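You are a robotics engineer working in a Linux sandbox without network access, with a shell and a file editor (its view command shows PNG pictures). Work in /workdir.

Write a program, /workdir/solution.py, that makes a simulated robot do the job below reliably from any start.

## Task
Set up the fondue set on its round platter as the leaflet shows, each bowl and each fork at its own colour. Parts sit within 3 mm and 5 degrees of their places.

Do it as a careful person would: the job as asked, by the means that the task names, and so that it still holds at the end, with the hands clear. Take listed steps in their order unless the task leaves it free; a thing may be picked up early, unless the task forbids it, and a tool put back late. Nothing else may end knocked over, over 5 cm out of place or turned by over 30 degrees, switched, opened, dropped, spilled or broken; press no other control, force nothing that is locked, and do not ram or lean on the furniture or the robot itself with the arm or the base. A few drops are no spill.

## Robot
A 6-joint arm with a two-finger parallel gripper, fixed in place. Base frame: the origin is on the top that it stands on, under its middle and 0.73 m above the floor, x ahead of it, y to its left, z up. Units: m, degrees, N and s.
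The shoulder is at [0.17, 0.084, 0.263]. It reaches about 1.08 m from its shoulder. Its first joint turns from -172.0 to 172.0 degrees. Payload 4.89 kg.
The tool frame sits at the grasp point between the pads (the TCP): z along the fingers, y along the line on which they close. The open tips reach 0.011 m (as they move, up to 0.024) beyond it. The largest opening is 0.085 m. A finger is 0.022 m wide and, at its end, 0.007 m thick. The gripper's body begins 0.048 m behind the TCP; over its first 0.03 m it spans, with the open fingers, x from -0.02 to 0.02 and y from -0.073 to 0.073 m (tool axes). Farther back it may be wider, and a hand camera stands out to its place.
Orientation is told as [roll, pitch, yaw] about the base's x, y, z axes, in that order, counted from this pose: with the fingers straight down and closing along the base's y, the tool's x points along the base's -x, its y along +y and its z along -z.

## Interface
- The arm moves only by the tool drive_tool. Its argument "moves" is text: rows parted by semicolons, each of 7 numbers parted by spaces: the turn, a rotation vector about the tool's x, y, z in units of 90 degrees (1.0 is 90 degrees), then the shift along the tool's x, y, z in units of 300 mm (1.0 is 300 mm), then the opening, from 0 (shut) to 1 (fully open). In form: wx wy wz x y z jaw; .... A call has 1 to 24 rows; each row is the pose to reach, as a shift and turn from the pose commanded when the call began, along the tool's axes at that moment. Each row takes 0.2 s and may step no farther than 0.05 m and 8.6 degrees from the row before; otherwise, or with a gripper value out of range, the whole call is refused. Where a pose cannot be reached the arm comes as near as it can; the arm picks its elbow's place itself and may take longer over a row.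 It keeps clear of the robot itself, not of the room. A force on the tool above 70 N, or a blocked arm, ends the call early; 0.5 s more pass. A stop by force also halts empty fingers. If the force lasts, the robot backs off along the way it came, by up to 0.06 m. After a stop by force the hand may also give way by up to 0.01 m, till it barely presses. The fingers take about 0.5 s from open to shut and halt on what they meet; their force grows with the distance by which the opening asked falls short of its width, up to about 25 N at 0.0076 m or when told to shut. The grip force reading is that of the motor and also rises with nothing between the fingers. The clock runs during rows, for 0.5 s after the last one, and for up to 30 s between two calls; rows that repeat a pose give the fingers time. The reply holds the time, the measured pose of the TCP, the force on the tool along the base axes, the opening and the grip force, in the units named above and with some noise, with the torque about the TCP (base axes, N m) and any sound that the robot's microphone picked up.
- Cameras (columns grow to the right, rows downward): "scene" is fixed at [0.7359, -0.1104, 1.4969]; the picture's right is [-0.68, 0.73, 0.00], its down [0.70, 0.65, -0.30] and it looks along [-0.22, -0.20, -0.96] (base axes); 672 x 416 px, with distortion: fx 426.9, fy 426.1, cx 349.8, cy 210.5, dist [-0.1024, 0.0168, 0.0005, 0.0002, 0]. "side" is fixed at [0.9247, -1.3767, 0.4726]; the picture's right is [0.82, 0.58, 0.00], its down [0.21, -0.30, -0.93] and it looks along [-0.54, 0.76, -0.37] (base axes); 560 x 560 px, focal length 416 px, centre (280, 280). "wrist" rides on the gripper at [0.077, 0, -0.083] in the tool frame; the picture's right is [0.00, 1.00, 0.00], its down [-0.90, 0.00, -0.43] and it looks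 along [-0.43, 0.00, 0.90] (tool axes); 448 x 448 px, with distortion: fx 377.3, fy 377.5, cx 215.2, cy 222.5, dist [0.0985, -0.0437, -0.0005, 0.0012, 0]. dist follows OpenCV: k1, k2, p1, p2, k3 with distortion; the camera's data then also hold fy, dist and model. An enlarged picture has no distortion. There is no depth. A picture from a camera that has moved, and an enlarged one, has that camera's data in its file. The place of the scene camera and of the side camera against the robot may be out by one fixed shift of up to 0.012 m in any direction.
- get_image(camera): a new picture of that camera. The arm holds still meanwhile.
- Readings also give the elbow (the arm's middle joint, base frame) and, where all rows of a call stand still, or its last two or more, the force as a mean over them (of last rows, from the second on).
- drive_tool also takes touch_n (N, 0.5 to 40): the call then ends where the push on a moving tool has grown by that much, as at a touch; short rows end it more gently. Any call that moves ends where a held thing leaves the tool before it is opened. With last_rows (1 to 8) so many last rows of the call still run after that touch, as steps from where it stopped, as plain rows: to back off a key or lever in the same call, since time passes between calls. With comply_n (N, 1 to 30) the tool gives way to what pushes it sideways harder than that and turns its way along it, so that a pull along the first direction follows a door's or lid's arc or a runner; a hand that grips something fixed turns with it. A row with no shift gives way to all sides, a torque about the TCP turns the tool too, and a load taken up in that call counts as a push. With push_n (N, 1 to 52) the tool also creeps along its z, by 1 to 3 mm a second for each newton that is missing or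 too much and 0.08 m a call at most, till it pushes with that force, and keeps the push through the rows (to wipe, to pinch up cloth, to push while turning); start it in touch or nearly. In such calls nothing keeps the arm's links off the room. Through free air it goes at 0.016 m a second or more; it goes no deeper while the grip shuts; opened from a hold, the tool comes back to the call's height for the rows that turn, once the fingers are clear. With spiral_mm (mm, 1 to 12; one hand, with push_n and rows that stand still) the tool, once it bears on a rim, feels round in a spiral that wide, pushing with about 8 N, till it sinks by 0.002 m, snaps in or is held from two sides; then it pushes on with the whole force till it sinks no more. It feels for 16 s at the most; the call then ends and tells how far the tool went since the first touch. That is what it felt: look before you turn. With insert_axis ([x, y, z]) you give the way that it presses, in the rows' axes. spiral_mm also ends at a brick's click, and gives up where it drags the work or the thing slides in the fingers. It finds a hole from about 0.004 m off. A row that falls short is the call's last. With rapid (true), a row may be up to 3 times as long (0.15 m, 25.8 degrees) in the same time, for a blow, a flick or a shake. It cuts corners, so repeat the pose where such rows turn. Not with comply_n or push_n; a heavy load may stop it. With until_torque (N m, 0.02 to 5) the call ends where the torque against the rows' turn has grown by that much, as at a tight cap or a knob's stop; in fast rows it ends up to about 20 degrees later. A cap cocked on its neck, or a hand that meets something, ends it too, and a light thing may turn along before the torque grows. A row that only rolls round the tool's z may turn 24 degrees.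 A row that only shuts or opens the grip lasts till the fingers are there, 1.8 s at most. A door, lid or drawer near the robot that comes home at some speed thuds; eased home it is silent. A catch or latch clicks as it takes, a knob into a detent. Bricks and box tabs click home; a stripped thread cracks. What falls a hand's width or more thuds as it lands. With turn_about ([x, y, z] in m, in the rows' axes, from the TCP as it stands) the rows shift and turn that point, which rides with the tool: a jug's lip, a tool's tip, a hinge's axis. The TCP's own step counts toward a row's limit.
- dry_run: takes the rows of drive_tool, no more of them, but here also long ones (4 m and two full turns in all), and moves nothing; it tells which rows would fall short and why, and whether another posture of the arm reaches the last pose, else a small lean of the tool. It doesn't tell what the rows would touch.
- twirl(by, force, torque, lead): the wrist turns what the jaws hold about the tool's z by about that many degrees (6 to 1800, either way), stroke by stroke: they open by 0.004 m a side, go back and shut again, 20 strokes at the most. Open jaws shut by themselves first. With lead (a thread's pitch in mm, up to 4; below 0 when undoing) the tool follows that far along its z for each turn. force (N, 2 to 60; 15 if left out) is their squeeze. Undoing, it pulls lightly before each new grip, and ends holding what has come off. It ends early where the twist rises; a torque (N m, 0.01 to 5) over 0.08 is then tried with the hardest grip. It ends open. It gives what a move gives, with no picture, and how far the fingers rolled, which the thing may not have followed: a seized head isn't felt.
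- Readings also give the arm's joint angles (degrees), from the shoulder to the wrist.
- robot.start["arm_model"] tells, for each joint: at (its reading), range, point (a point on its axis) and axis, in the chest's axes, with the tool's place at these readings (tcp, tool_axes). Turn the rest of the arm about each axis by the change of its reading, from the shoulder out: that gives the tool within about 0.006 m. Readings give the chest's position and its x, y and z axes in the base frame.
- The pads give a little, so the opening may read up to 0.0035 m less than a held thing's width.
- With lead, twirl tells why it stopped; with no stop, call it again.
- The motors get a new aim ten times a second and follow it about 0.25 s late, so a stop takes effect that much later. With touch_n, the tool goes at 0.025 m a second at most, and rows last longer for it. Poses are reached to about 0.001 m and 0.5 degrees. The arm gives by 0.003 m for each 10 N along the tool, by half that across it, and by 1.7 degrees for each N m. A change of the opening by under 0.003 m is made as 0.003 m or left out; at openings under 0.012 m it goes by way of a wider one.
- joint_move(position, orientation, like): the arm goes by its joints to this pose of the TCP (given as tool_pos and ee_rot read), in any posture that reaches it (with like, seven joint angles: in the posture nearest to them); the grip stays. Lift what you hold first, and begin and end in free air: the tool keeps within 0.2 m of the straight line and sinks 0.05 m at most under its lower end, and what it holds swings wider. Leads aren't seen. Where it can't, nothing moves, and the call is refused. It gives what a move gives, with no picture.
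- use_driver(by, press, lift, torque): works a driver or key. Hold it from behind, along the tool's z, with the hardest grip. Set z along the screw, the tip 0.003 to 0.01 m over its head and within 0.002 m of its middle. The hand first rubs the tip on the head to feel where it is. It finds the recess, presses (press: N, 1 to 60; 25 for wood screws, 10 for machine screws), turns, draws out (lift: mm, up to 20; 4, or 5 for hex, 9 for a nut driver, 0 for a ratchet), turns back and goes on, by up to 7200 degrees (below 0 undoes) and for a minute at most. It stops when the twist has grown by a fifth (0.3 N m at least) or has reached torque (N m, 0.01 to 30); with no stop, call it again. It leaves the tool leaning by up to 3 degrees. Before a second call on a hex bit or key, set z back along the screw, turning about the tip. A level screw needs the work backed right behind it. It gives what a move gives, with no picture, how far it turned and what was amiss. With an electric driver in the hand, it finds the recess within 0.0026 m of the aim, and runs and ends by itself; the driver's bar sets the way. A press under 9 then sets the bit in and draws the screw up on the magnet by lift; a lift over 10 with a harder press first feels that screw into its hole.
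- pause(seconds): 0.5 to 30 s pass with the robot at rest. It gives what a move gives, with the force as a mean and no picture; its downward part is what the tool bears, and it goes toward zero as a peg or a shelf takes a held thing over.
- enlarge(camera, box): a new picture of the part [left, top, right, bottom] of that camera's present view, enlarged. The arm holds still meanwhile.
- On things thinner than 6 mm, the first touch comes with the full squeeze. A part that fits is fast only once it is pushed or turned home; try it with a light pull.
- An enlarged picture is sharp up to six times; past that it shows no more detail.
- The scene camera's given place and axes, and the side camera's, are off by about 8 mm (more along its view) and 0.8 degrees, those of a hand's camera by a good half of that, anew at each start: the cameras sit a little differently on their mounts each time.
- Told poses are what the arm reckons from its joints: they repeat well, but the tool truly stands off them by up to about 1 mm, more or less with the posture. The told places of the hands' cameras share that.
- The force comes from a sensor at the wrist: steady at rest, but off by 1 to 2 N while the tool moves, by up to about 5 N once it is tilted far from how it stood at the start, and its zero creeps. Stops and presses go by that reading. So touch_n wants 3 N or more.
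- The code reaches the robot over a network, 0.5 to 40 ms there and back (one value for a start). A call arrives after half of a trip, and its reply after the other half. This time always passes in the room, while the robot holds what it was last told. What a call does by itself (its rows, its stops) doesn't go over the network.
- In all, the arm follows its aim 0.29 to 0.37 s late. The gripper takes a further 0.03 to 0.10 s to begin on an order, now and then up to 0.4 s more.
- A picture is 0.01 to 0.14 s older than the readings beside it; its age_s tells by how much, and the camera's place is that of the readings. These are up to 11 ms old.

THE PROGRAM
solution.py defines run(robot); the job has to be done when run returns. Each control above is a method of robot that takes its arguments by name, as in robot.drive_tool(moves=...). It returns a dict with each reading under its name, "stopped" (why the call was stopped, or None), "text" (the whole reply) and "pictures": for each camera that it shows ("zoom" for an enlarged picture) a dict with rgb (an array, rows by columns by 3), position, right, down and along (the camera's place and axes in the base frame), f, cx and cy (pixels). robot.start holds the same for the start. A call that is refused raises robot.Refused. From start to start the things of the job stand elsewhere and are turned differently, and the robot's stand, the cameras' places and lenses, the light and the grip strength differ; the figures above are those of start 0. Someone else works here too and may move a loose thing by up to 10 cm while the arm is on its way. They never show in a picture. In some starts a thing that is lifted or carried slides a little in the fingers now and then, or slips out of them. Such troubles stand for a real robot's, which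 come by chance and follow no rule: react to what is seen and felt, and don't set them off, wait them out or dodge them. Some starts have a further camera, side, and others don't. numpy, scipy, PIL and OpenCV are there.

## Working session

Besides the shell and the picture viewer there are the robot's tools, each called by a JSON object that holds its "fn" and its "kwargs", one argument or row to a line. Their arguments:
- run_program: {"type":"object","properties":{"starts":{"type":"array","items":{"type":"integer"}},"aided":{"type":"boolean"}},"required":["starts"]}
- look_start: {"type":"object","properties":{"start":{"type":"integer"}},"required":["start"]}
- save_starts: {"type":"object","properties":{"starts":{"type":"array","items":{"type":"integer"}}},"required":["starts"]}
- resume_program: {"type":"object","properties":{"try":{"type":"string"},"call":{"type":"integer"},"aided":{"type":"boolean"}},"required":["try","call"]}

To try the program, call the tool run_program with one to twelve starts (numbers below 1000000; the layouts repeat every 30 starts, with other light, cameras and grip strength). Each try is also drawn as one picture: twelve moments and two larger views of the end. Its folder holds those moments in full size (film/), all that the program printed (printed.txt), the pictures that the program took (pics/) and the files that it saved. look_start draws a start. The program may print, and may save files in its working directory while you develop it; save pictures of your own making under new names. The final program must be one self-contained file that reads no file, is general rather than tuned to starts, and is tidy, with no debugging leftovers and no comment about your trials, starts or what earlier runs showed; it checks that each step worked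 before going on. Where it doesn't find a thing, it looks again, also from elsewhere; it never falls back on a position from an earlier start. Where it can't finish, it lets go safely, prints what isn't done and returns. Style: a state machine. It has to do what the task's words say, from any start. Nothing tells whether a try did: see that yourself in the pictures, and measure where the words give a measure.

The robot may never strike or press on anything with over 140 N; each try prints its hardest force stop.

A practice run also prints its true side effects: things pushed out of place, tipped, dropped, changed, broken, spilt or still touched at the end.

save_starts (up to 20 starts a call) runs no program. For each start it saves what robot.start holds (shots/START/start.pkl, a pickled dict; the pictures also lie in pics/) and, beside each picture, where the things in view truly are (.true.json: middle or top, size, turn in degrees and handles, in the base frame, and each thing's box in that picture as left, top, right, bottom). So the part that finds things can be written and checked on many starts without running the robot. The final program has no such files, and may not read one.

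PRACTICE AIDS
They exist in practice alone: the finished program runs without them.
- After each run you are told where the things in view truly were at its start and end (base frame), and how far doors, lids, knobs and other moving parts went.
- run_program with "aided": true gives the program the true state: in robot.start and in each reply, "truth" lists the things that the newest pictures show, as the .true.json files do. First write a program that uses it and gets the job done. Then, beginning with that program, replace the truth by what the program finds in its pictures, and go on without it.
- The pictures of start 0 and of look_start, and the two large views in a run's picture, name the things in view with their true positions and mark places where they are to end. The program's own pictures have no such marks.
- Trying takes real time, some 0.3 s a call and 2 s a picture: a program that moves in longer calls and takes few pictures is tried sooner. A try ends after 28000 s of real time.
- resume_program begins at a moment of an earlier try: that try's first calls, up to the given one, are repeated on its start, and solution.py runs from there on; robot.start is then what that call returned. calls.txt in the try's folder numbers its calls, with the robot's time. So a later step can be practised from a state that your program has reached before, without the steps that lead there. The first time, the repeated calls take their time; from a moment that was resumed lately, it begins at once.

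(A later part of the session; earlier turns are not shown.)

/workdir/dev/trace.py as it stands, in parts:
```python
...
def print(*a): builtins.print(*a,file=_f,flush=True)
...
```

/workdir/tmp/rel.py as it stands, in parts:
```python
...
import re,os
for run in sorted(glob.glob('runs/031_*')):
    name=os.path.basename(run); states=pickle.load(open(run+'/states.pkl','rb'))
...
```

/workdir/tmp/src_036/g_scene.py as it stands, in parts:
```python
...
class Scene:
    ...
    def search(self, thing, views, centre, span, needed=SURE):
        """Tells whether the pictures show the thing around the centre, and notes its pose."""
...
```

```bash
cd /workdir && sed -i "s#glob.glob('runs/031_\*')#glob.glob('runs/'+sys.argv[1]+'_*')#" tmp/rel.py && python3 tmp/rel.py 036 > tmp/rel36.txt; python3 - <<'E'
import re,numpy as np,collections
R=collections.defaultdict(list); L=collections.defaultdict(list)
for f in ('tmp/rel.txt','tmp/rel36.txt'):
  for l in open(f):
    m=re.search(r'(\d+) (\w+) (INS|STR).*before ([-\d.]+),([-\d.]+) t\d+ after ([-\d.]+),.*cap ([\d.]+)',l)
    if not m: continue
    lat=abs(float(m[5])); cap=float(m[7]); kind='ok' if cap<5.6 else 'in' if float(m[6])<0 else 'skid'
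    R[m[3],min(int(lat/.6),3)].append(kind); L[m[1],m[2],m[3]].append((float(m[5]),kind))
for k in sorted(R): print(k,len(R[k]),dict(collections.Counter(R[k])))
for k,v in L.items():
    if len(v)>=3: print(k,'lat %.1f'%np.mean([a for a,b in v]),''.join(b[0] for a,b in v))
E
grep -n "purple bowl\|SURVEY" runs/036_start155/trace.txt | cut -c1-150 | sed -n '1,60p' | awk -F: '$1<184' | tail -12
```

```text
('INS', 0) 64 {'ok': 53, 'skid': 4, 'in': 7}
('INS', 1) 36 {'ok': 32, 'skid': 2, 'in': 2}
('INS', 2) 15 {'ok': 12, 'skid': 2, 'in': 1}
('INS', 3) 9 {'ok': 4, 'in': 3, 'skid': 2}
('STR', 0) 70 {'ok': 26, 'skid': 41, 'in': 3}
('STR', 1) 26 {'skid': 12, 'ok': 12, 'in': 2}
('STR', 2) 17 {'ok': 7, 'skid': 9, 'in': 1}
('STR', 3) 22 {'skid': 14, 'in': 2, 'ok': 6}
('124', 'whi', 'STR') lat 0.1 sooo
('127', 'gre', 'STR') lat 0.1 ssso
('128', 'red', 'STR') lat 0.5 sssos
('131', 'blu', 'STR') lat -1.1 ssso
('148', 'gre', 'STR') lat 0.7 ooissssssso
('149', 'whi', 'STR') lat 0.0 ssssssssssss
('149', 'red', 'STR') lat -0.1 ssossisssiss
('149', 'blu', 'STR') lat 0.1 oissssssssss
('150', 'blu', 'STR') lat -0.3 soo
('152', 'gre', 'STR') lat 1.1 ioo
('153', 'gre', 'STR') lat -1.9 sioso
('153', 'blu', 'STR') lat 2.1 sosossissssssssossoossss
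('154', 'yel', 'STR') lat -0.9 oso
('156', 'red', 'STR') lat 0.1 oso
73: 197 CARRY     cpu 0.4 purple bowl [ 240.3 -573.4  101.7] t0.3 gap 58.1  lean [19. 29.] yaw -34
74: 200 LOWER     cpu 0.3 purple bowl [ 240.8 -573.    22.5] t0.1 gap 58.1  err [0.2 0.6 0.1 0. ] placed False
75: 205 RELEASE   cpu 0.0 purple bowl [ 240.9 -572.8   22. ] t0.0 gap 70.0 
76: 207 CHECK     cpu 0.2 purple bowl [ 240.9 -572.5   21.8] t0.0 gap 70.0  err [0.2 0.1 0.  0. ] placed True
95: 259 SURVEY    cpu 0.2 doubt: 
96: 263 SURVEY    cpu 0.0 doubt: 
175: 555 SURVEY    cpu 2.7 doubt: white bowl, blue fork
176: 559 SURVEY    cpu 0.6 doubt: 
177: 563 SURVEY    cpu 0.0 doubt: 
181: 572 SURVEY    cpu 0.2 doubt: 
182: 576 SURVEY    cpu 0.0 doubt: 
183:CHOOSE: there is no room to take hold of the purple bowl or what is in its way
```

```bash
cd /workdir; ls; ls src tmp | head -150; wc -l src/*.py
```

```text
__pycache__
dev
pics
runs
shots
solution.py
src
start0
tmp
trace.txt
src:
a_geometry.py
b_parts.py
c_arm.py
d_grasp.py
e_shapes.py
f_vision.py
g_scene.py
h_task.py

tmp:
A.npy
a.png
a124.py
b.png
b1.py
b2.py
b3.py
b4.py
c.png
c1.py
cams.pkl
cast.py
col.py
drift.py
drift2.py
e1.py
e2.py
e3.py
e4.py
ed.py
ends.png
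ends.py
fake.py
fall.py
forkset.pkl
forkset.py
ft.py
fy.npy
fy.py
l.py
l2.py
log.pkl
m.png
m033.txt
m1.py
m2.png
o1.txt
o2.txt
p1.py
p2.py
p3.py
p4.py
plat.pkl
plat2.pkl
q1.py
r1.py
rel.py
rel.txt
rel36.txt
s1.py
s2.py
s3.py
s4.py
scenes0.png
scenes1.png
scenes2.png
ser.py
slides.py
solution_033.py
src_021
src_022
src_023
src_025
src_031
src_033
src_036
states.pkl
t1.py
trace.txt
v1.py
v10.py
v11.py
v2.py
v3.py
v4.py
v5.py
v6.py
v7.py
v8.py
v9.py
wb.py
x.pkl
  107 src/a_geometry.py
  111 src/b_parts.py
  256 src/c_arm.py
   84 src/d_grasp.py
  158 src/e_shapes.py
  267 src/f_vision.py
  311 src/g_scene.py
  682 src/h_task.py
 1976 total
```

```bash
cd /workdir; cat src/h_task.py
```

```text
# ------------------------------------------------------------------ moving among the things and looking at them

class Worker:
    """The arm and its camera, with what they know of the table and of the part in the hand."""

    def __init__(self, robot):
        self.robot, self.arm, self.scene = robot, Arm(robot), Scene()
        self.camera = Camera(inverse(self.arm.pose) @ told_pose(robot.start["pictures"]["wrist"]))
        self.part = None
        self.in_hand = None
        self.held_gap = 0.0

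    def picture(self):
        view = View(self.robot.get_image(camera="wrist")["pictures"]["wrist"], self.arm.gap, self.camera)
        self.arm.correct_aim()
        if self.in_hand is not None:
            self.part.pose = view.tool @ self.in_hand
        return view

    def close_up(self, view, point):
        middle = np.clip(view.project(point), 40, np.array(view.rgb.shape[1::-1]) - 40).astype(int)
        box = [int(value) for value in (*(middle - 40), *(middle + 40))]
        return View(self.robot.enlarge(camera="wrist", box=box)["pictures"]["zoom"], self.arm.gap, self.camera)

    @property
    def load(self):
        return None if self.in_hand is None else (self.part.kind, self.in_hand)

    def space(self):
        return self.scene.space(self.part) if self.load else self.scene.space()

    def way_to(self, pose):
        return find_way(self.space(), self.arm.aim, pose, self.arm.gap, self.load)

    def travel(self, pose):
        way = self.way_to(pose)
        if way is None:
            raise Setback("there is no free way")
        self.arm.move(*way)

    def way_to_viewpoint(self, target, distance, yaw, pitch):
        """The way to a new place as near the wished viewpoint as there is room, or None.

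        With a part in the hand, the pitch is kept and the camera looks over the part.
        """
        def cost(change):
            return abs(change[0]) / 40 + abs(change[1]) / 20 + abs(change[2] - 1) / 0.15

        arm, space = self.arm, self.space()
        leans, above = ([0], 0.3) if self.load else (range(-45, 31, 15), 0.0)
        changes = sorted(itertools.product(range(-180, 180, 20), leans, (1, 0.85, 1.15, 0.7, 1.4)), key=cost)
        poses = (self.camera.viewpoint(target, distance * factor, yaw + turn, pitch + lean, above)
                 for turn, lean, factor in changes)
        poses = (pose for pose in poses
                 if norm((pose - arm.aim)[:3, 3]) > 0.03 and space.room([pose], arm.gap, self.load) > 0.016)
        return next(filter(None, map(self.way_to, itertools.islice(poses, 4))), None)

    def look(self, target, distance, yaws, pitch=25):
        """Pictures of the target, one for each yaw that there is room for."""
        views = []
        for yaw in yaws:
            if way := self.way_to_viewpoint(target, distance, yaw, pitch):
                self.arm.move(*way)
                views.append(self.picture())
        if not views:
            raise Setback("there is no place to look from")
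        return views

    def look_from_two_sides(self, thing, distance):
        if thing.kind == "fork":
            return self.look(thing.top, 0.2, azimuth(thing.position) + np.array([90, -90]), 0)
        return self.look(thing.middle, distance, azimuth(thing.position) + np.array([-45, 20]), 10)

    def confirm(self, thing, views):
        if not self.scene.follow(thing, views):
            thing.in_doubt = True
            raise Setback(f"the {thing.name} is not where it was seen")

    def watch(self, part, views):
        """Takes one more picture of the part; the pictures since it last moved place a large part together."""
        before = part.middle
        views = [*views, self.picture()]
        self.confirm(part, views[-1:])
        if part.kind not in LARGE or norm(part.middle - before) > 0.006:
            return views[-1:]
        self.confirm(part, views)
        return views

    def shut_fingers(self):
        self.arm.set_opening(0)
        self.held_gap = self.arm.gap
        if abs(self.held_gap - GRIPS[self.part.kind][0]) > 0.0045:
            raise Setback(f"the fingers did not shut on the {self.part.name} as they should")

    def is_holding(self):
        return self.in_hand is not None and abs(self.arm.gap - self.held_gap) < 0.004

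    def measure_hold(self, view):
        if self.part.kind == "fork":
            return self.scene.fork_in_hand(self.part, view, self.close_up(view, apply(self.part.pose, 0.012 * UP)))
        return self.scene.in_hand(self.part, view)

    def check_hold(self, needed=0.25):
        """Measures how the part sits in the fingers now; returns the picture taken for it."""
        part = self.part
        if not self.is_holding():
            raise Setback(f"the {part.name} has left the fingers")
        view = self.picture()
        pose, rating = self.measure_hold(view)
        if rating < max(needed, 0.45):
            part.pose = self.scene.search_hand(part, view)
            other, other_rating = self.measure_hold(view)
            pose, rating = (other, other_rating) if other_rating > rating + 0.08 else (pose, rating)
        if rating < needed:
            raise Setback(f"the {part.name} does not show in the fingers as expected")
        part.pose, self.in_hand = pose, inverse(view.tool) @ pose
        return [view]

    def rise(self, height):
        pose = shifted(self.arm.aim, height * UP)
        if posture(pose) is not None:
            self.arm.move(pose, step=height / 3)

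    def withdraw(self):
        """Draws the hand back from whatever it is at."""
        self.rise(0.012)
        space = self.scene.space(self.part)
        ends = [backed_off(self.arm.aim, 0.06), shifted(self.arm.aim, 0.06 * UP), self.arm.aim]
        self.arm.move(max(ends, key=lambda pose: min(space.room([pose], self.arm.gap), 0.01)), step=0.02)


# ------------------------------------------------------------------ the job

# The shoulder swings through the place of the forks. Their rack has to be drawn at least so far ahead
# for the arm to work at the platter, to reach out to the large parts, and to stretch out fully.
RACK_STOPS = (0.295, 0.38, 0.41)
HOOK_LEAN = 65.0
# A fork set down in the middle of its tube falls aslant. Set flat against the wall, it stays upright.
AT_WALL = frame((0, 0.0036, 0))
MOST_TRIES, MOST_STRAIGHTENINGS, MOST_SETBACKS = 7, 12, 40

State = enum.Enum("State", "FIND_RACK FIND_PLATTER CALIBRATE SURVEY CHOOSE PULL_RACK APPROACH GRASP LIFT CARRY "
                           "LOWER INSERT RELEASE CHECK TURN_POT STRAIGHTEN RECOVER RETURN_RACK FINISH DONE")


class Job(Worker):
    """The state machine: each state is the method of its name and returns the next state."""

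    def __init__(self, robot):
        super().__init__(robot)
        self.rack_views, self.platter_views, self.part_views = [], [], []
        self.grip = self.turn = self.spot = self.origin = None
        self.rack_goal, self.pulled = RACK_STOPS[0], 0.0
        self.setbacks = self.setbacks_in_hold = self.straightenings = 0
        self.inspected = self.given_up = False

    def run(self):
        state = State.FIND_RACK
        while state is not State.DONE:
            state = self.step(state)

    def step(self, state):
        try:
            return getattr(self, state.name.lower())()
        except (Setback, self.robot.Refused) as setback:
            print(f"{state.name}: {setback}")
            self.setbacks += 1
            self.given_up |= self.setbacks > MOST_SETBACKS
            return State.RECOVER if self.setbacks <= MOST_SETBACKS + 4 else State.FINISH

    def give_up(self, reason):
        print(f"Giving up: {reason}")
        self.given_up, self.setbacks = True, max(self.setbacks, MOST_SETBACKS)
        return State.RETURN_RACK

    @property
    def tray(self):
        return apply(self.scene.rack.pose, (0.13, 0, 0))

    @property
    def goal(self):
        return self.scene.goal(self.part) if self.spot is None else self.spot

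    @property
    def set_pose(self):
        return self.goal @ spun(self.turn)

    def setting_pose(self):
        """The tool pose that puts the part, as last seen in the fingers, on its goal."""
        return self.set_pose @ inverse(self.part.pose) @ self.arm.aim

    def errors(self, part):
        """How far the part, or a fork's cap, is from its place: sideways, in height, in lean and in turn."""
        goal, point = self.scene.goal(part), top_of if part.kind == "fork" else middle_of
        offset = point(part.kind, part.pose) - point(part.kind, goal)
        turn = wrap(yaw_of(part.pose) - yaw_of(goal), SYMMETRY[part.kind]) if part.kind in ("stand", "pot") else 0.0
        return np.array([norm(offset[:2]), abs(offset[2]), tilt_of(part.pose), abs(turn)])

    def sits_well(self, part, leeway):
        """Whether the part is in its place; leeway goes from 0 (strict) to 1 (only just)."""
        if part.kind == "fork":
            strict, loose = [0.0042, 0.005, 2.5, 1], [0.011, 0.005, 4.5, 1]
        else:
            strict, loose = [0.002, 0.003, 3.0, 1.2], [0.003, 0.0035, 4.5, 3.0]
        return (self.errors(part) < np.add(strict, min(leeway, 1) * np.subtract(loose, strict))).all()

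    # -------------------------------------------------------------- getting to know the table

    def find_rack(self):
        """Looks over the table, from one place after another, till the forks' rack shows."""
        scene = self.scene
        self.arm.shift(max(0.35 - self.arm.aim[2, 3], 0) * UP, step=0.04)
        for target in np.array([(0.36, -0.12, 0), (0.36, 0.15, 0), (0.55, -0.1, 0), (0.42, -0.25, 0), (0.2, 0.35, 0)]):
            views = self.look(target, 0.6, [0])
            if scene.search(scene.rack, views, target, 0.3, LIKELY):
                scene.search_rack(views)
                views += self.look(self.tray, 0.48, [-40, 10])
                if scene.follow(scene.rack, views[1:], (0.012,)) or scene.follow(scene.rack, views[-1:], (0.012,)):
                    self.rack_views = views
                    return State.FIND_PLATTER
        scene.rack.pose = None
        return self.give_up("the forks' rack was not found")

    def find_platter(self):
        """Looks around the rack till the platter shows."""
        for bearing, yaw in ((-95, -70), (-95, -20), (-60, -40), (95, 60), (0, 0), (-115, -70)):
            target = self.tray + polar(0.33, bearing)
            self.platter_views = self.look(target, 0.6, [yaw], 5)
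            if self.scene.search(self.scene.platter, self.platter_views, target, 0.3):
                return State.CALIBRATE
        return self.give_up("the platter was not found")

    def calibrate(self):
        """Learns the camera's errors from several pictures of the platter, and finds the leaflet."""
        scene, views = self.scene, self.platter_views
        for distance, yaw, pitch in ((0.45, -90, 0), (0.35, -150, -10), (0.33, -30, 25), (0.3, 10, 45), (0.5, 180, -5)):
            views += self.look(scene.platter.position + 0.05 * UP, distance, [yaw], pitch)
        scene.calibrate(self.camera, views)
        if min(scene.rate(scene.platter, scene.platter.pose, [view])[0] for view in views[1:]) < SURE:
            self.camera.error, scene.platter.pose = np.zeros(6), None
            raise Setback("the pictures of the platter do not agree")
        for bearing in (180, -130, 130):
            if scene.search_leaflet(views):
                break
            views += self.look(scene.platter.position + polar(0.15, bearing), 0.55, [bearing], 0)
        for view in self.rack_views:
            view.maps.clear()
        scene.follow(scene.rack, self.rack_views, (0.012,))
        scene.search_rack(self.rack_views)
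        self.search_parts(self.rack_views[1:], self.tray, 0.25)
        return State.SURVEY

    def search_parts(self, views, centre, span):
        """Looks in the pictures for everything that is in doubt, the plainly coloured things first."""
        scene = self.scene
        for thing in sorted(scene.things, key=lambda thing: thing.name in ("burner", "white bowl")):
            if not thing.in_doubt:
                continue
            if thing.pose is None:
                scene.search(thing, views, centre, span)
            elif scene.is_in_sight(thing, views) and scene.follow(thing, views, (0.005, 0.012)):
                thing.placed &= self.bears_a_part(thing) or self.sits_well(thing, 1)
            elif thing.looks and norm((thing.position - centre)[:2]) < span + 0.1 * thing.looks:
                thing.placed &= not scene.search(thing, views, centre, span)

    def bears_a_part(self, thing):
        above = dict(burner="top", top="stand", stand="pot", pot="ring").get(thing.kind)
        return thing not in self.scene.parts or any(part.placed for part in self.scene.of_kind(above))

    def survey(self):
        """Looks for the first thing in doubt: where it was, then farther around, then all over the table."""
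        scene = self.scene
        thing = next((thing for thing in scene.things if thing.in_doubt), None)
        if thing is None:
            return State.CHOOSE
        middle = scene.platter.position
        beyond = azimuth(middle - self.tray)
        places = [(place, 0.5, 0.27) for place in (
            middle + polar(0.35, beyond + 10), self.tray, middle + polar(0.35, beyond + 45),
            middle + polar(0.35, beyond - 25), middle, middle + polar(0.25, beyond + 100), self.tray,
            middle + polar(0.45, beyond + 10))]
        if thing.pose is not None:
            last = self.tray if thing is scene.rack else thing.position * [1, 1, 0]
            size = 0.45 if thing.kind in ("platter", "rack", "pot", "fork") else 0.33
            places = [(last + thing.middle[2] * UP, size, 0.13), (last, 0.45, 0.2)] + places
        if thing.placed and thing.looks >= 2:
            thing.in_doubt = False
            return State.SURVEY
        if thing.looks >= len(places):
            return self.give_up(f"the {thing.name} was not found")
        target, distance, span = places[thing.looks]
        yaw = azimuth(target) + (-10, 50, -70)[thing.looks % 3]
        for other in scene.things:
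            other.looks += other is thing or other.pose is None
        self.search_parts(self.look(target, distance, [yaw - 30, yaw + 30], 15), target, span)
        return State.SURVEY

    def doubt(self, point, distance):
        for thing in self.scene.known():
            is_held = thing is self.part and self.in_hand is not None
            if norm((thing.position - point)[:2]) < distance and not is_held and not (
                    thing.kind == "fork" and thing is not self.part and not thing.placed) and not (
                    thing.placed and self.bears_a_part(thing)):
                thing.in_doubt = True

    # -------------------------------------------------------------- deciding what comes next

    def choose(self):
        """Picks the next part of the leaflet's present step, or first makes room for it."""
        scene = self.scene
< truncated lines 313-381 >
...nd.append(part)
        return found

    # -------------------------------------------------------------- making room for the shoulder

    def at_rack(self, ahead, height):
        return self.scene.rack.pose @ hand_pose((ahead, 0, height), 0, HOOK_LEAN)

    def pull_rack(self):
        """Hooks the finger tips over the rack, between the forks, and draws it ahead with its tray."""
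        arm, rack = self.arm, self.scene.rack
        self.travel(self.at_rack(0.10, 0.14))
        arm.set_opening(0.052)
        self.confirm(rack, [self.picture()])
        arm.move(self.at_rack(0.05, 0.094), rest=0)
        if arm.feel(self.at_rack(-0.014, 0.094), 6, 0.005):
            raise Setback("the fingers met something above the rack")
        if not arm.feel(self.at_rack(-0.014, 0.07)) or abs(arm.aim[2, 3] - 0.081) > 0.006:
            raise Setback("the fingers did not come down on the rack")
        distance, ahead = self.pull_needed() + 0.003, rack.pose[:3, 0]
        arm.shift((distance + 0.008) * ahead, step=0.004)
        self.pulled += distance
        self.scene.put(rack, shifted(rack.pose, distance * ahead))
        arm.shift(0.012 * UP, step=0.01)
        arm.shift(0.09 * ahead + 0.02 * UP)
        self.doubt(self.tray, 0.22)
        return State.SURVEY

    def return_rack(self):
        """Pushes the rack and its tray back to where they stood."""
        arm, rack = self.arm, self.scene.rack
        self.part = self.grip = None
        if self.pulled < 0.015:
            return State.FINISH
        views = self.look(self.tray, 0.4, [0])
        if not (self.scene.follow(rack, views) or self.scene.search(rack, views, rack.position, 0.15, LIKELY)):
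            raise Setback("the rack does not show")
        before, back = rack.position.copy(), -rack.pose[:3, 0]
        self.travel(self.at_rack(0.09, 0.10))
        arm.set_opening(0.07)
        arm.move(self.at_rack(0.055, 0.05), step=0.02, rest=0)
        arm.feel(self.at_rack(0.02, 0.05))
        start = arm.aim[:3, 3]
        arm.feel(shifted(arm.aim, (self.pulled + 0.002) * back), 20, 0.005)
        self.scene.put(rack, shifted(rack.pose, arm.aim[:3, 3] - start))
        arm.shift(-0.05 * back + 0.03 * UP)
        self.scene.follow(rack, self.look(self.tray, 0.4, [0]), (0.012,))
        self.pulled -= (rack.position - before) @ back
        if self.pulled > 0.03:
            raise Setback("the rack did not go all the way back")
        return State.FINISH

    # -------------------------------------------------------------- setting one part

    def approach(self):
        """Brings the open fingers over the part, following it if it has moved."""
        part, scene = self.part, self.scene
        opening, views = GRIPS[part.kind][1], []
        if part.kind in LARGE:
            views = self.look_from_two_sides(part, 0.36)
            self.confirm(part, views)
        for _ in range(3):
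            self.grip = choose_grip(scene.space(part), part, self.goal, self.arm.aim)[1]
            if self.grip is None:
                raise Setback(f"there is no room to take hold of the {part.name}")
            planned = part.pose @ self.grip
            self.travel(backed_off(planned, APPROACH))
            self.arm.set_opening(opening)
            views = self.part_views = self.watch(part, views)
            pose = part.pose @ self.grip
            if norm((pose - planned)[:3, 3]) < 0.008 and room_to_work(scene.space(part), pose, opening, 0.07) > -0.001:
                return State.GRASP
        raise Setback(f"the {part.name} keeps showing somewhere else")

    def grasp(self):
        """Goes in by touch and shuts the fingers on the part."""
        part, arm = self.part, self.arm
        pose = part.pose @ self.grip
        arm.move(backed_off(pose, 0.04), step=0.02, rest=0)
        if arm.feel(pose, 5, 0.005):
            raise Setback(f"the fingers met something on their way to the {part.name}")
        view = self.picture() if part.kind == "fork" else self.watch(part, self.part_views)[-1]
        if norm((part.pose @ self.grip - pose)[:3, 3]) > 0.004:
            raise Setback(f"the {part.name} is not between the fingers")
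        self.shut_fingers()
        self.origin, self.setbacks_in_hold = part.pose, 0
        self.in_hand, part.placed = inverse(view.tool) @ part.pose, False
        return State.LIFT

    def lift(self):
        """Lifts the part clear and makes sure that it has come along."""
        self.arm.shift((0.075 if self.part.kind == "fork" else 0.045) * UP, step=0.015)
        self.check_hold()
        return State.CARRY

    def has_platter_stayed(self, views):
        """Follows the platter, unless the held part hides it."""
        scene = self.scene
        return not scene.is_in_sight(scene.platter, views) or scene.follow(scene.platter, views, (0.0025, 0.008))

    def look_back_at_platter(self):
        """Finds the platter from a place where the held part does not hide it; tells whether it has stayed."""
        scene, before, across = self.scene, self.scene.platter.position, self.arm.aim[:3, 0]
        views = self.look(before + 0.05 * UP, 0.45, [azimuth(-across)], np.degrees(np.arcsin(across[2])))
        if not (scene.follow(scene.platter, views) or scene.search(scene.platter, views, before, 0.13, LIKELY)):
            raise Setback("the platter does not show")
        return norm(scene.platter.position - before) < 0.005

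    def carry(self):
        """Brings the part over its goal and makes sure that the goal is still there."""
        part, scene, has_stayed = self.part, self.scene, False
        self.check_hold()
        for _ in range(4):
            self.turn = choose_release(scene.space(part), part.kind, self.in_hand, self.goal, self.arm.aim)[1]
            if self.turn is None and self.spot is None:
                self.spot = self.origin
                return State.CARRY
            self.turn = self.turn or 0
            self.travel(shifted(self.setting_pose(), 0.08 * UP))
            views = self.check_hold()
            if self.spot is not None or (
                    (has_stayed or scene.is_in_sight(scene.platter, views)) and self.has_platter_stayed(views)):
                return State.INSERT if part.kind == "fork" else State.LOWER
            has_stayed = self.look_back_at_platter()
        raise Setback("the platter keeps showing somewhere else")

    def line_up(self, height):
        """Brings the held part to the height over its goal; tells whether the goal has stayed where it was."""
        for _ in range(4):
            self.arm.move(shifted(self.setting_pose(), height * UP), step=0.02)
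            is_fork_at_tube = self.part.kind == "fork" and self.spot is None
            views = self.check_hold(SURE) if is_fork_at_tube else self.check_hold()
            if self.spot is None and not self.has_platter_stayed(views):
                return False
            if norm(shifted(self.setting_pose(), height * UP)[:3, 3] - self.arm.aim[:3, 3]) < 0.003:
                break
        return True

    def lower(self):
        """Sets the part down by touch, and tries again if it stops too high or aside."""
        arm, part = self.arm, self.part
        for allowed in (0.003, 0.009, 0.009):
            if not self.line_up(0.016):
                arm.shift(0.06 * UP)
                return State.CARRY
            target = self.setting_pose()
            arm.move(shifted(target, 0.013 * UP), rest=1)
            touched = arm.feel(shifted(target, -0.012 * UP))
            views = self.check_hold()
            if self.spot is not None and touched:
                return State.RELEASE
            stayed = self.has_platter_stayed(views)
            sideways, high = self.errors(part)[:2]
            if touched and stayed and sideways < 0.004 and high < allowed:
                return State.RELEASE
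            arm.shift(0.016 * UP, step=0.008)
            self.check_hold()
        raise Setback(f"the {part.name} does not go down into its place")

    def insert(self):
        """Feeds the fork into its tube, or back into its slot."""
        arm = self.arm
        for aside in (0, 0, 0.0015, -0.0015):
            if not self.line_up(0.067):
                arm.shift(0.04 * UP)
                return State.CARRY
            self.grip, self.straightenings = inverse(self.part.pose) @ arm.aim, 0
            target = self.set_pose @ frame((0, aside, 0)) @ self.grip
            arm.move(shifted(target, 0.066 * UP), rest=1)
            arm.feel(shifted(target, 0.004 * UP))
            if arm.aim[2, 3] < target[2, 3] + 0.008 and self.stand_fork():
                return State.RELEASE
            arm.shift((target[2, 3] + 0.067 - arm.aim[2, 3]) * UP, step=0.01)
            self.check_hold()
        raise Setback(f"the {self.part.name} does not go into its tube")

    def stand_fork(self):
        """Brings the fork to the wall of its tube and lowers it; tells whether it met the floor."""
        arm = self.arm
        target = self.set_pose @ (AT_WALL if self.spot is None else frame()) @ self.grip
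        arm.move(shifted(target, (arm.aim[2, 3] - target[2, 3]) * UP), step=0.002, turn=1)
        return arm.feel(shifted(arm.aim, -0.012 * UP), step=0.0015)

    def release(self):
        """Lets go and backs off."""
        if self.spot is None or self.part.kind == "fork":
            self.part.pose = self.set_pose
        self.arm.set_opening(GRIPS[self.part.kind][1])
        self.in_hand = None
        self.arm.move(backed_off(self.arm.aim, APPROACH), step=0.02)
        return State.CHECK

    def is_plainly_well(self, views):
        part, scene = self.part, self.scene
        if part.kind in (*LARGE, "fork") or not scene.follow(part, views):
            return False
        return self.spot is not None or (scene.follow(scene.platter, views) and self.sits_well(part, 0))

    def check(self):
        """Looks at the part from where the hand is, and from two more places unless all is plainly well."""
        part, set_at = self.part, self.part.pose
        views = [] if part.kind in (*LARGE, "fork") else [self.picture()]
        if not self.is_plainly_well(views):
            part.pose = set_at
            views += self.look_from_two_sides(part, 0.3)
            if self.spot is None:
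                self.confirm(self.scene.platter, views)
            self.confirm(part, views)
        if self.given_up:
            return State.RETURN_RACK
        if self.spot is not None:
            return State.CHOOSE
        may_straighten = part.kind == "fork" and self.straightenings < MOST_STRAIGHTENINGS
        if may_straighten and not self.sits_well(part, self.straightenings / 100):
            return State.STRAIGHTEN if self.errors(part)[0] < 0.02 else State.CHOOSE
        part.placed = self.sits_well(part, 1 if part.kind == "fork" else (part.tries - 1) / 3)
        if part.kind == "pot" and not part.placed and (self.errors(part) < [0.002, 0.003, 3, 8]).all():
            return State.TURN_POT
        return State.CHOOSE

    def straighten(self):
        """Takes a leaning fork by the cap, in the rack across the row, and stands it up again."""
        arm, part = self.arm, self.part
        self.straightenings += 1
        across = 0 if self.spot is None else 90 - self.turn
        self.grip = choose_regrip(self.scene.space(part), [part.pose, self.set_pose], across, arm.aim)
        self.travel(backed_off(part.pose @ self.grip, APPROACH))
        arm.set_opening(GRIPS["fork"][1])
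        if arm.feel(part.pose @ self.grip, 5, 0.005):
            raise Setback(f"the fingers met something on their way to the {part.name}")
        self.shut_fingers()
        arm.shift(0.004 * UP, step=0.002)
        self.stand_fork()
        return State.RELEASE

    def turn_pot(self):
        """Shuts the fingers about the place where the handle should be, which turns the pot on its stand."""
        arm, opening = self.arm, 0.066
        self.part.tries += 1
        grip = hand_pose(apply(POT_HANDLE, 0.06 * UP) + 0.012 * UP, 180)
        self.travel(backed_off(self.goal @ grip, APPROACH))
        arm.set_opening(opening)
        self.confirm(self.scene.platter, [self.picture()])
        if arm.feel(self.goal @ grip, 5, 0.005):
            raise Setback("the fingers met something on their way to the pot's handle")
        arm.set_opening(0.021)
        arm.set_opening(opening)
        arm.move(backed_off(arm.aim, APPROACH), step=0.02)
        self.part.pose = self.set_pose
        return State.CHECK

    # -------------------------------------------------------------- after a setback, and at the end

    def recover(self):
        """Gets the hand clear, then goes on with what it still holds or looks at the things again."""
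        arm, part, scene = self.arm, self.part, self.scene
        arm.move()
        if self.is_holding():
            self.setbacks_in_hold += 1
            if self.setbacks_in_hold < 6 and self.setbacks < MOST_SETBACKS + 2:
                if self.setbacks_in_hold >= (3 if part.kind == "fork" else 2) or self.given_up:
                    self.spot = self.origin
                    part.failed_grips.append((self.origin @ self.grip)[:3, :3])
                self.rise(0.03)
                return State.CARRY
            arm.feel(shifted(arm.aim, -arm.aim[2, 3] * UP))
        if self.in_hand is not None:
            below = middle_of(part.kind, arm.pose @ self.in_hand) * [1, 1, 0]
            part.pose = spun(yaw_of(arm.pose @ self.in_hand), below + scene.level_under(below) * UP)
            self.in_hand = None
        elif self.grip is not None:
            part.failed_grips.append((part.pose @ self.grip)[:3, :3])
        self.grip = None
        if part:
            part.in_doubt = True
            arm.set_opening(GRIPS[part.kind][1])
        self.withdraw()
        if scene.rack.pose is None or not self.rack_views:
            return State.FINISH if self.given_up else State.FIND_RACK
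        if scene.platter.pose is None or len(self.platter_views) < 6:
            return State.FINISH if self.given_up else State.FIND_PLATTER
        self.doubt(arm.aim[:3, 3], 0.2)
        return State.RETURN_RACK if self.given_up else State.SURVEY

    def finish(self):
        """Lets go of what is still held, clears the hand and tells what is not done."""
        try:
            if self.in_hand is not None:
                self.arm.feel(shifted(self.arm.aim, -self.arm.aim[2, 3] * UP))
                self.arm.set_opening(GRIPS[self.part.kind][1])
            self.withdraw()
        except (Setback, self.robot.Refused) as setback:
            print(f"The hand could not be drawn back: {setback}")
        undone = [f"the {part.name} is not in its place" for part in self.scene.parts if not part.placed]
        if self.pulled > 0.03:
            undone.append("the forks' rack is not back where it stood")
        print("Not done: " + "; ".join(undone) if undone else "The fondue set is set up.")
        return State.DONE


def run(robot):
    Job(robot).run()
```

```bash
cd /workdir; sed -n 308,385p src/h_task.py
```

```text
    # -------------------------------------------------------------- deciding what comes next

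    def choose(self):
        """Picks the next part of the leaflet's present step, or first makes room for it."""
        scene = self.scene
        self.part = self.spot = self.grip = None
        due = next((left for step in scene.steps if (left := [part for part in step if not part.placed])), None)
        if due is None:
            if self.inspected:
                return State.RETURN_RACK
            self.inspected = True
            self.doubt(scene.platter.position, 0.15)
            return State.SURVEY
        if max(part.tries for part in due) >= MOST_TRIES:
            return self.give_up(f"the {due[0].kind} could not be set in its place")
        if due[0].kind in (*LARGE, "fork"):
            self.rack_goal = max(self.rack_goal, RACK_STOPS[1])
        if self.pull_needed() > 0.008:
            if not self.strays():
                return State.PULL_RACK
            if self.pick(self.strays(), to_park=True):
                return State.APPROACH
        elif self.pick(due) or self.pick(self.neighbours(due), to_park=True):
            return State.APPROACH
        elif self.pick_leaning_fork(due):
            return State.STRAIGHTEN
        elif self.rack_goal < RACK_STOPS[-1]:
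            self.rack_goal = RACK_STOPS[RACK_STOPS.index(self.rack_goal) + 1]
            return State.CHOOSE
        self.part = due[0]
        self.part.tries += 1
        raise Setback(f"there is no room to take hold of the {self.part.name} or what is in its way")

    def pick(self, parts, to_park=False):
        """Settles on the part that is best to take hold of, and on a spot if it is only to be put aside."""
        scene, best = self.scene, -np.inf
        for part in parts:
            for spot in scene.free_spots(part, self.platter_views)[:25] if to_park else [None]:
                goal = scene.goal(part) if spot is None else spot
                score, grip = choose_grip(scene.space(part), part, goal, self.arm.aim)
                if score - part.tries > best:
                    best, self.part, self.spot = score - part.tries, part, spot
                if grip is not None:
                    break
        if self.part is not None and not to_park:
            self.part.tries += 1
        return self.part is not None

    def pick_leaning_fork(self, parts):
        """Settles on a fork that leans in the rack and so leaves no room for a finger beside it."""
        leaning = [(part, slot) for part in parts for slot in self.scene.slots()
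                   if part.kind == "fork" and tilt_of(part.pose) > 1 and norm(part.position - slot[:3, 3]) < 0.01]
        if leaning:
            self.part, self.spot = max(leaning, key=lambda entry: tilt_of(entry[0].pose) - entry[0].tries)
            self.turn = yaw_of(self.part.pose) - yaw_of(self.spot)
            self.part.tries += 1
        return bool(leaning)

    def pull_needed(self):
        return self.rack_goal - self.scene.rack.position[0]

    def neighbours(self, parts):
        return [other for other in self.scene.parts if not other.placed and other.kind != "fork" and any(
            other is not part and norm((other.position - part.position)[:2]) < EXTENT[part.kind] + 0.05
            for part in parts)]

    def strays(self):
        """The parts that the tray would shove along rather than carry."""
        back, found = inverse(self.scene.rack.pose), []
        for part in self.scene.known(self.scene.platter, *self.scene.borne_by(self.scene.rack), self.scene.rack):
            x, y, _ = apply(back, part.position)
            radius = SOLIDS[part.kind][0][2]
            if not part.placed and 0 < x < TRAY[1] + self.pull_needed() + radius + 0.01 and abs(y) < TRAY[3] + radius:
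                found.append(part)
        return found

    # -------------------------------------------------------------- making room for the shoulder
```

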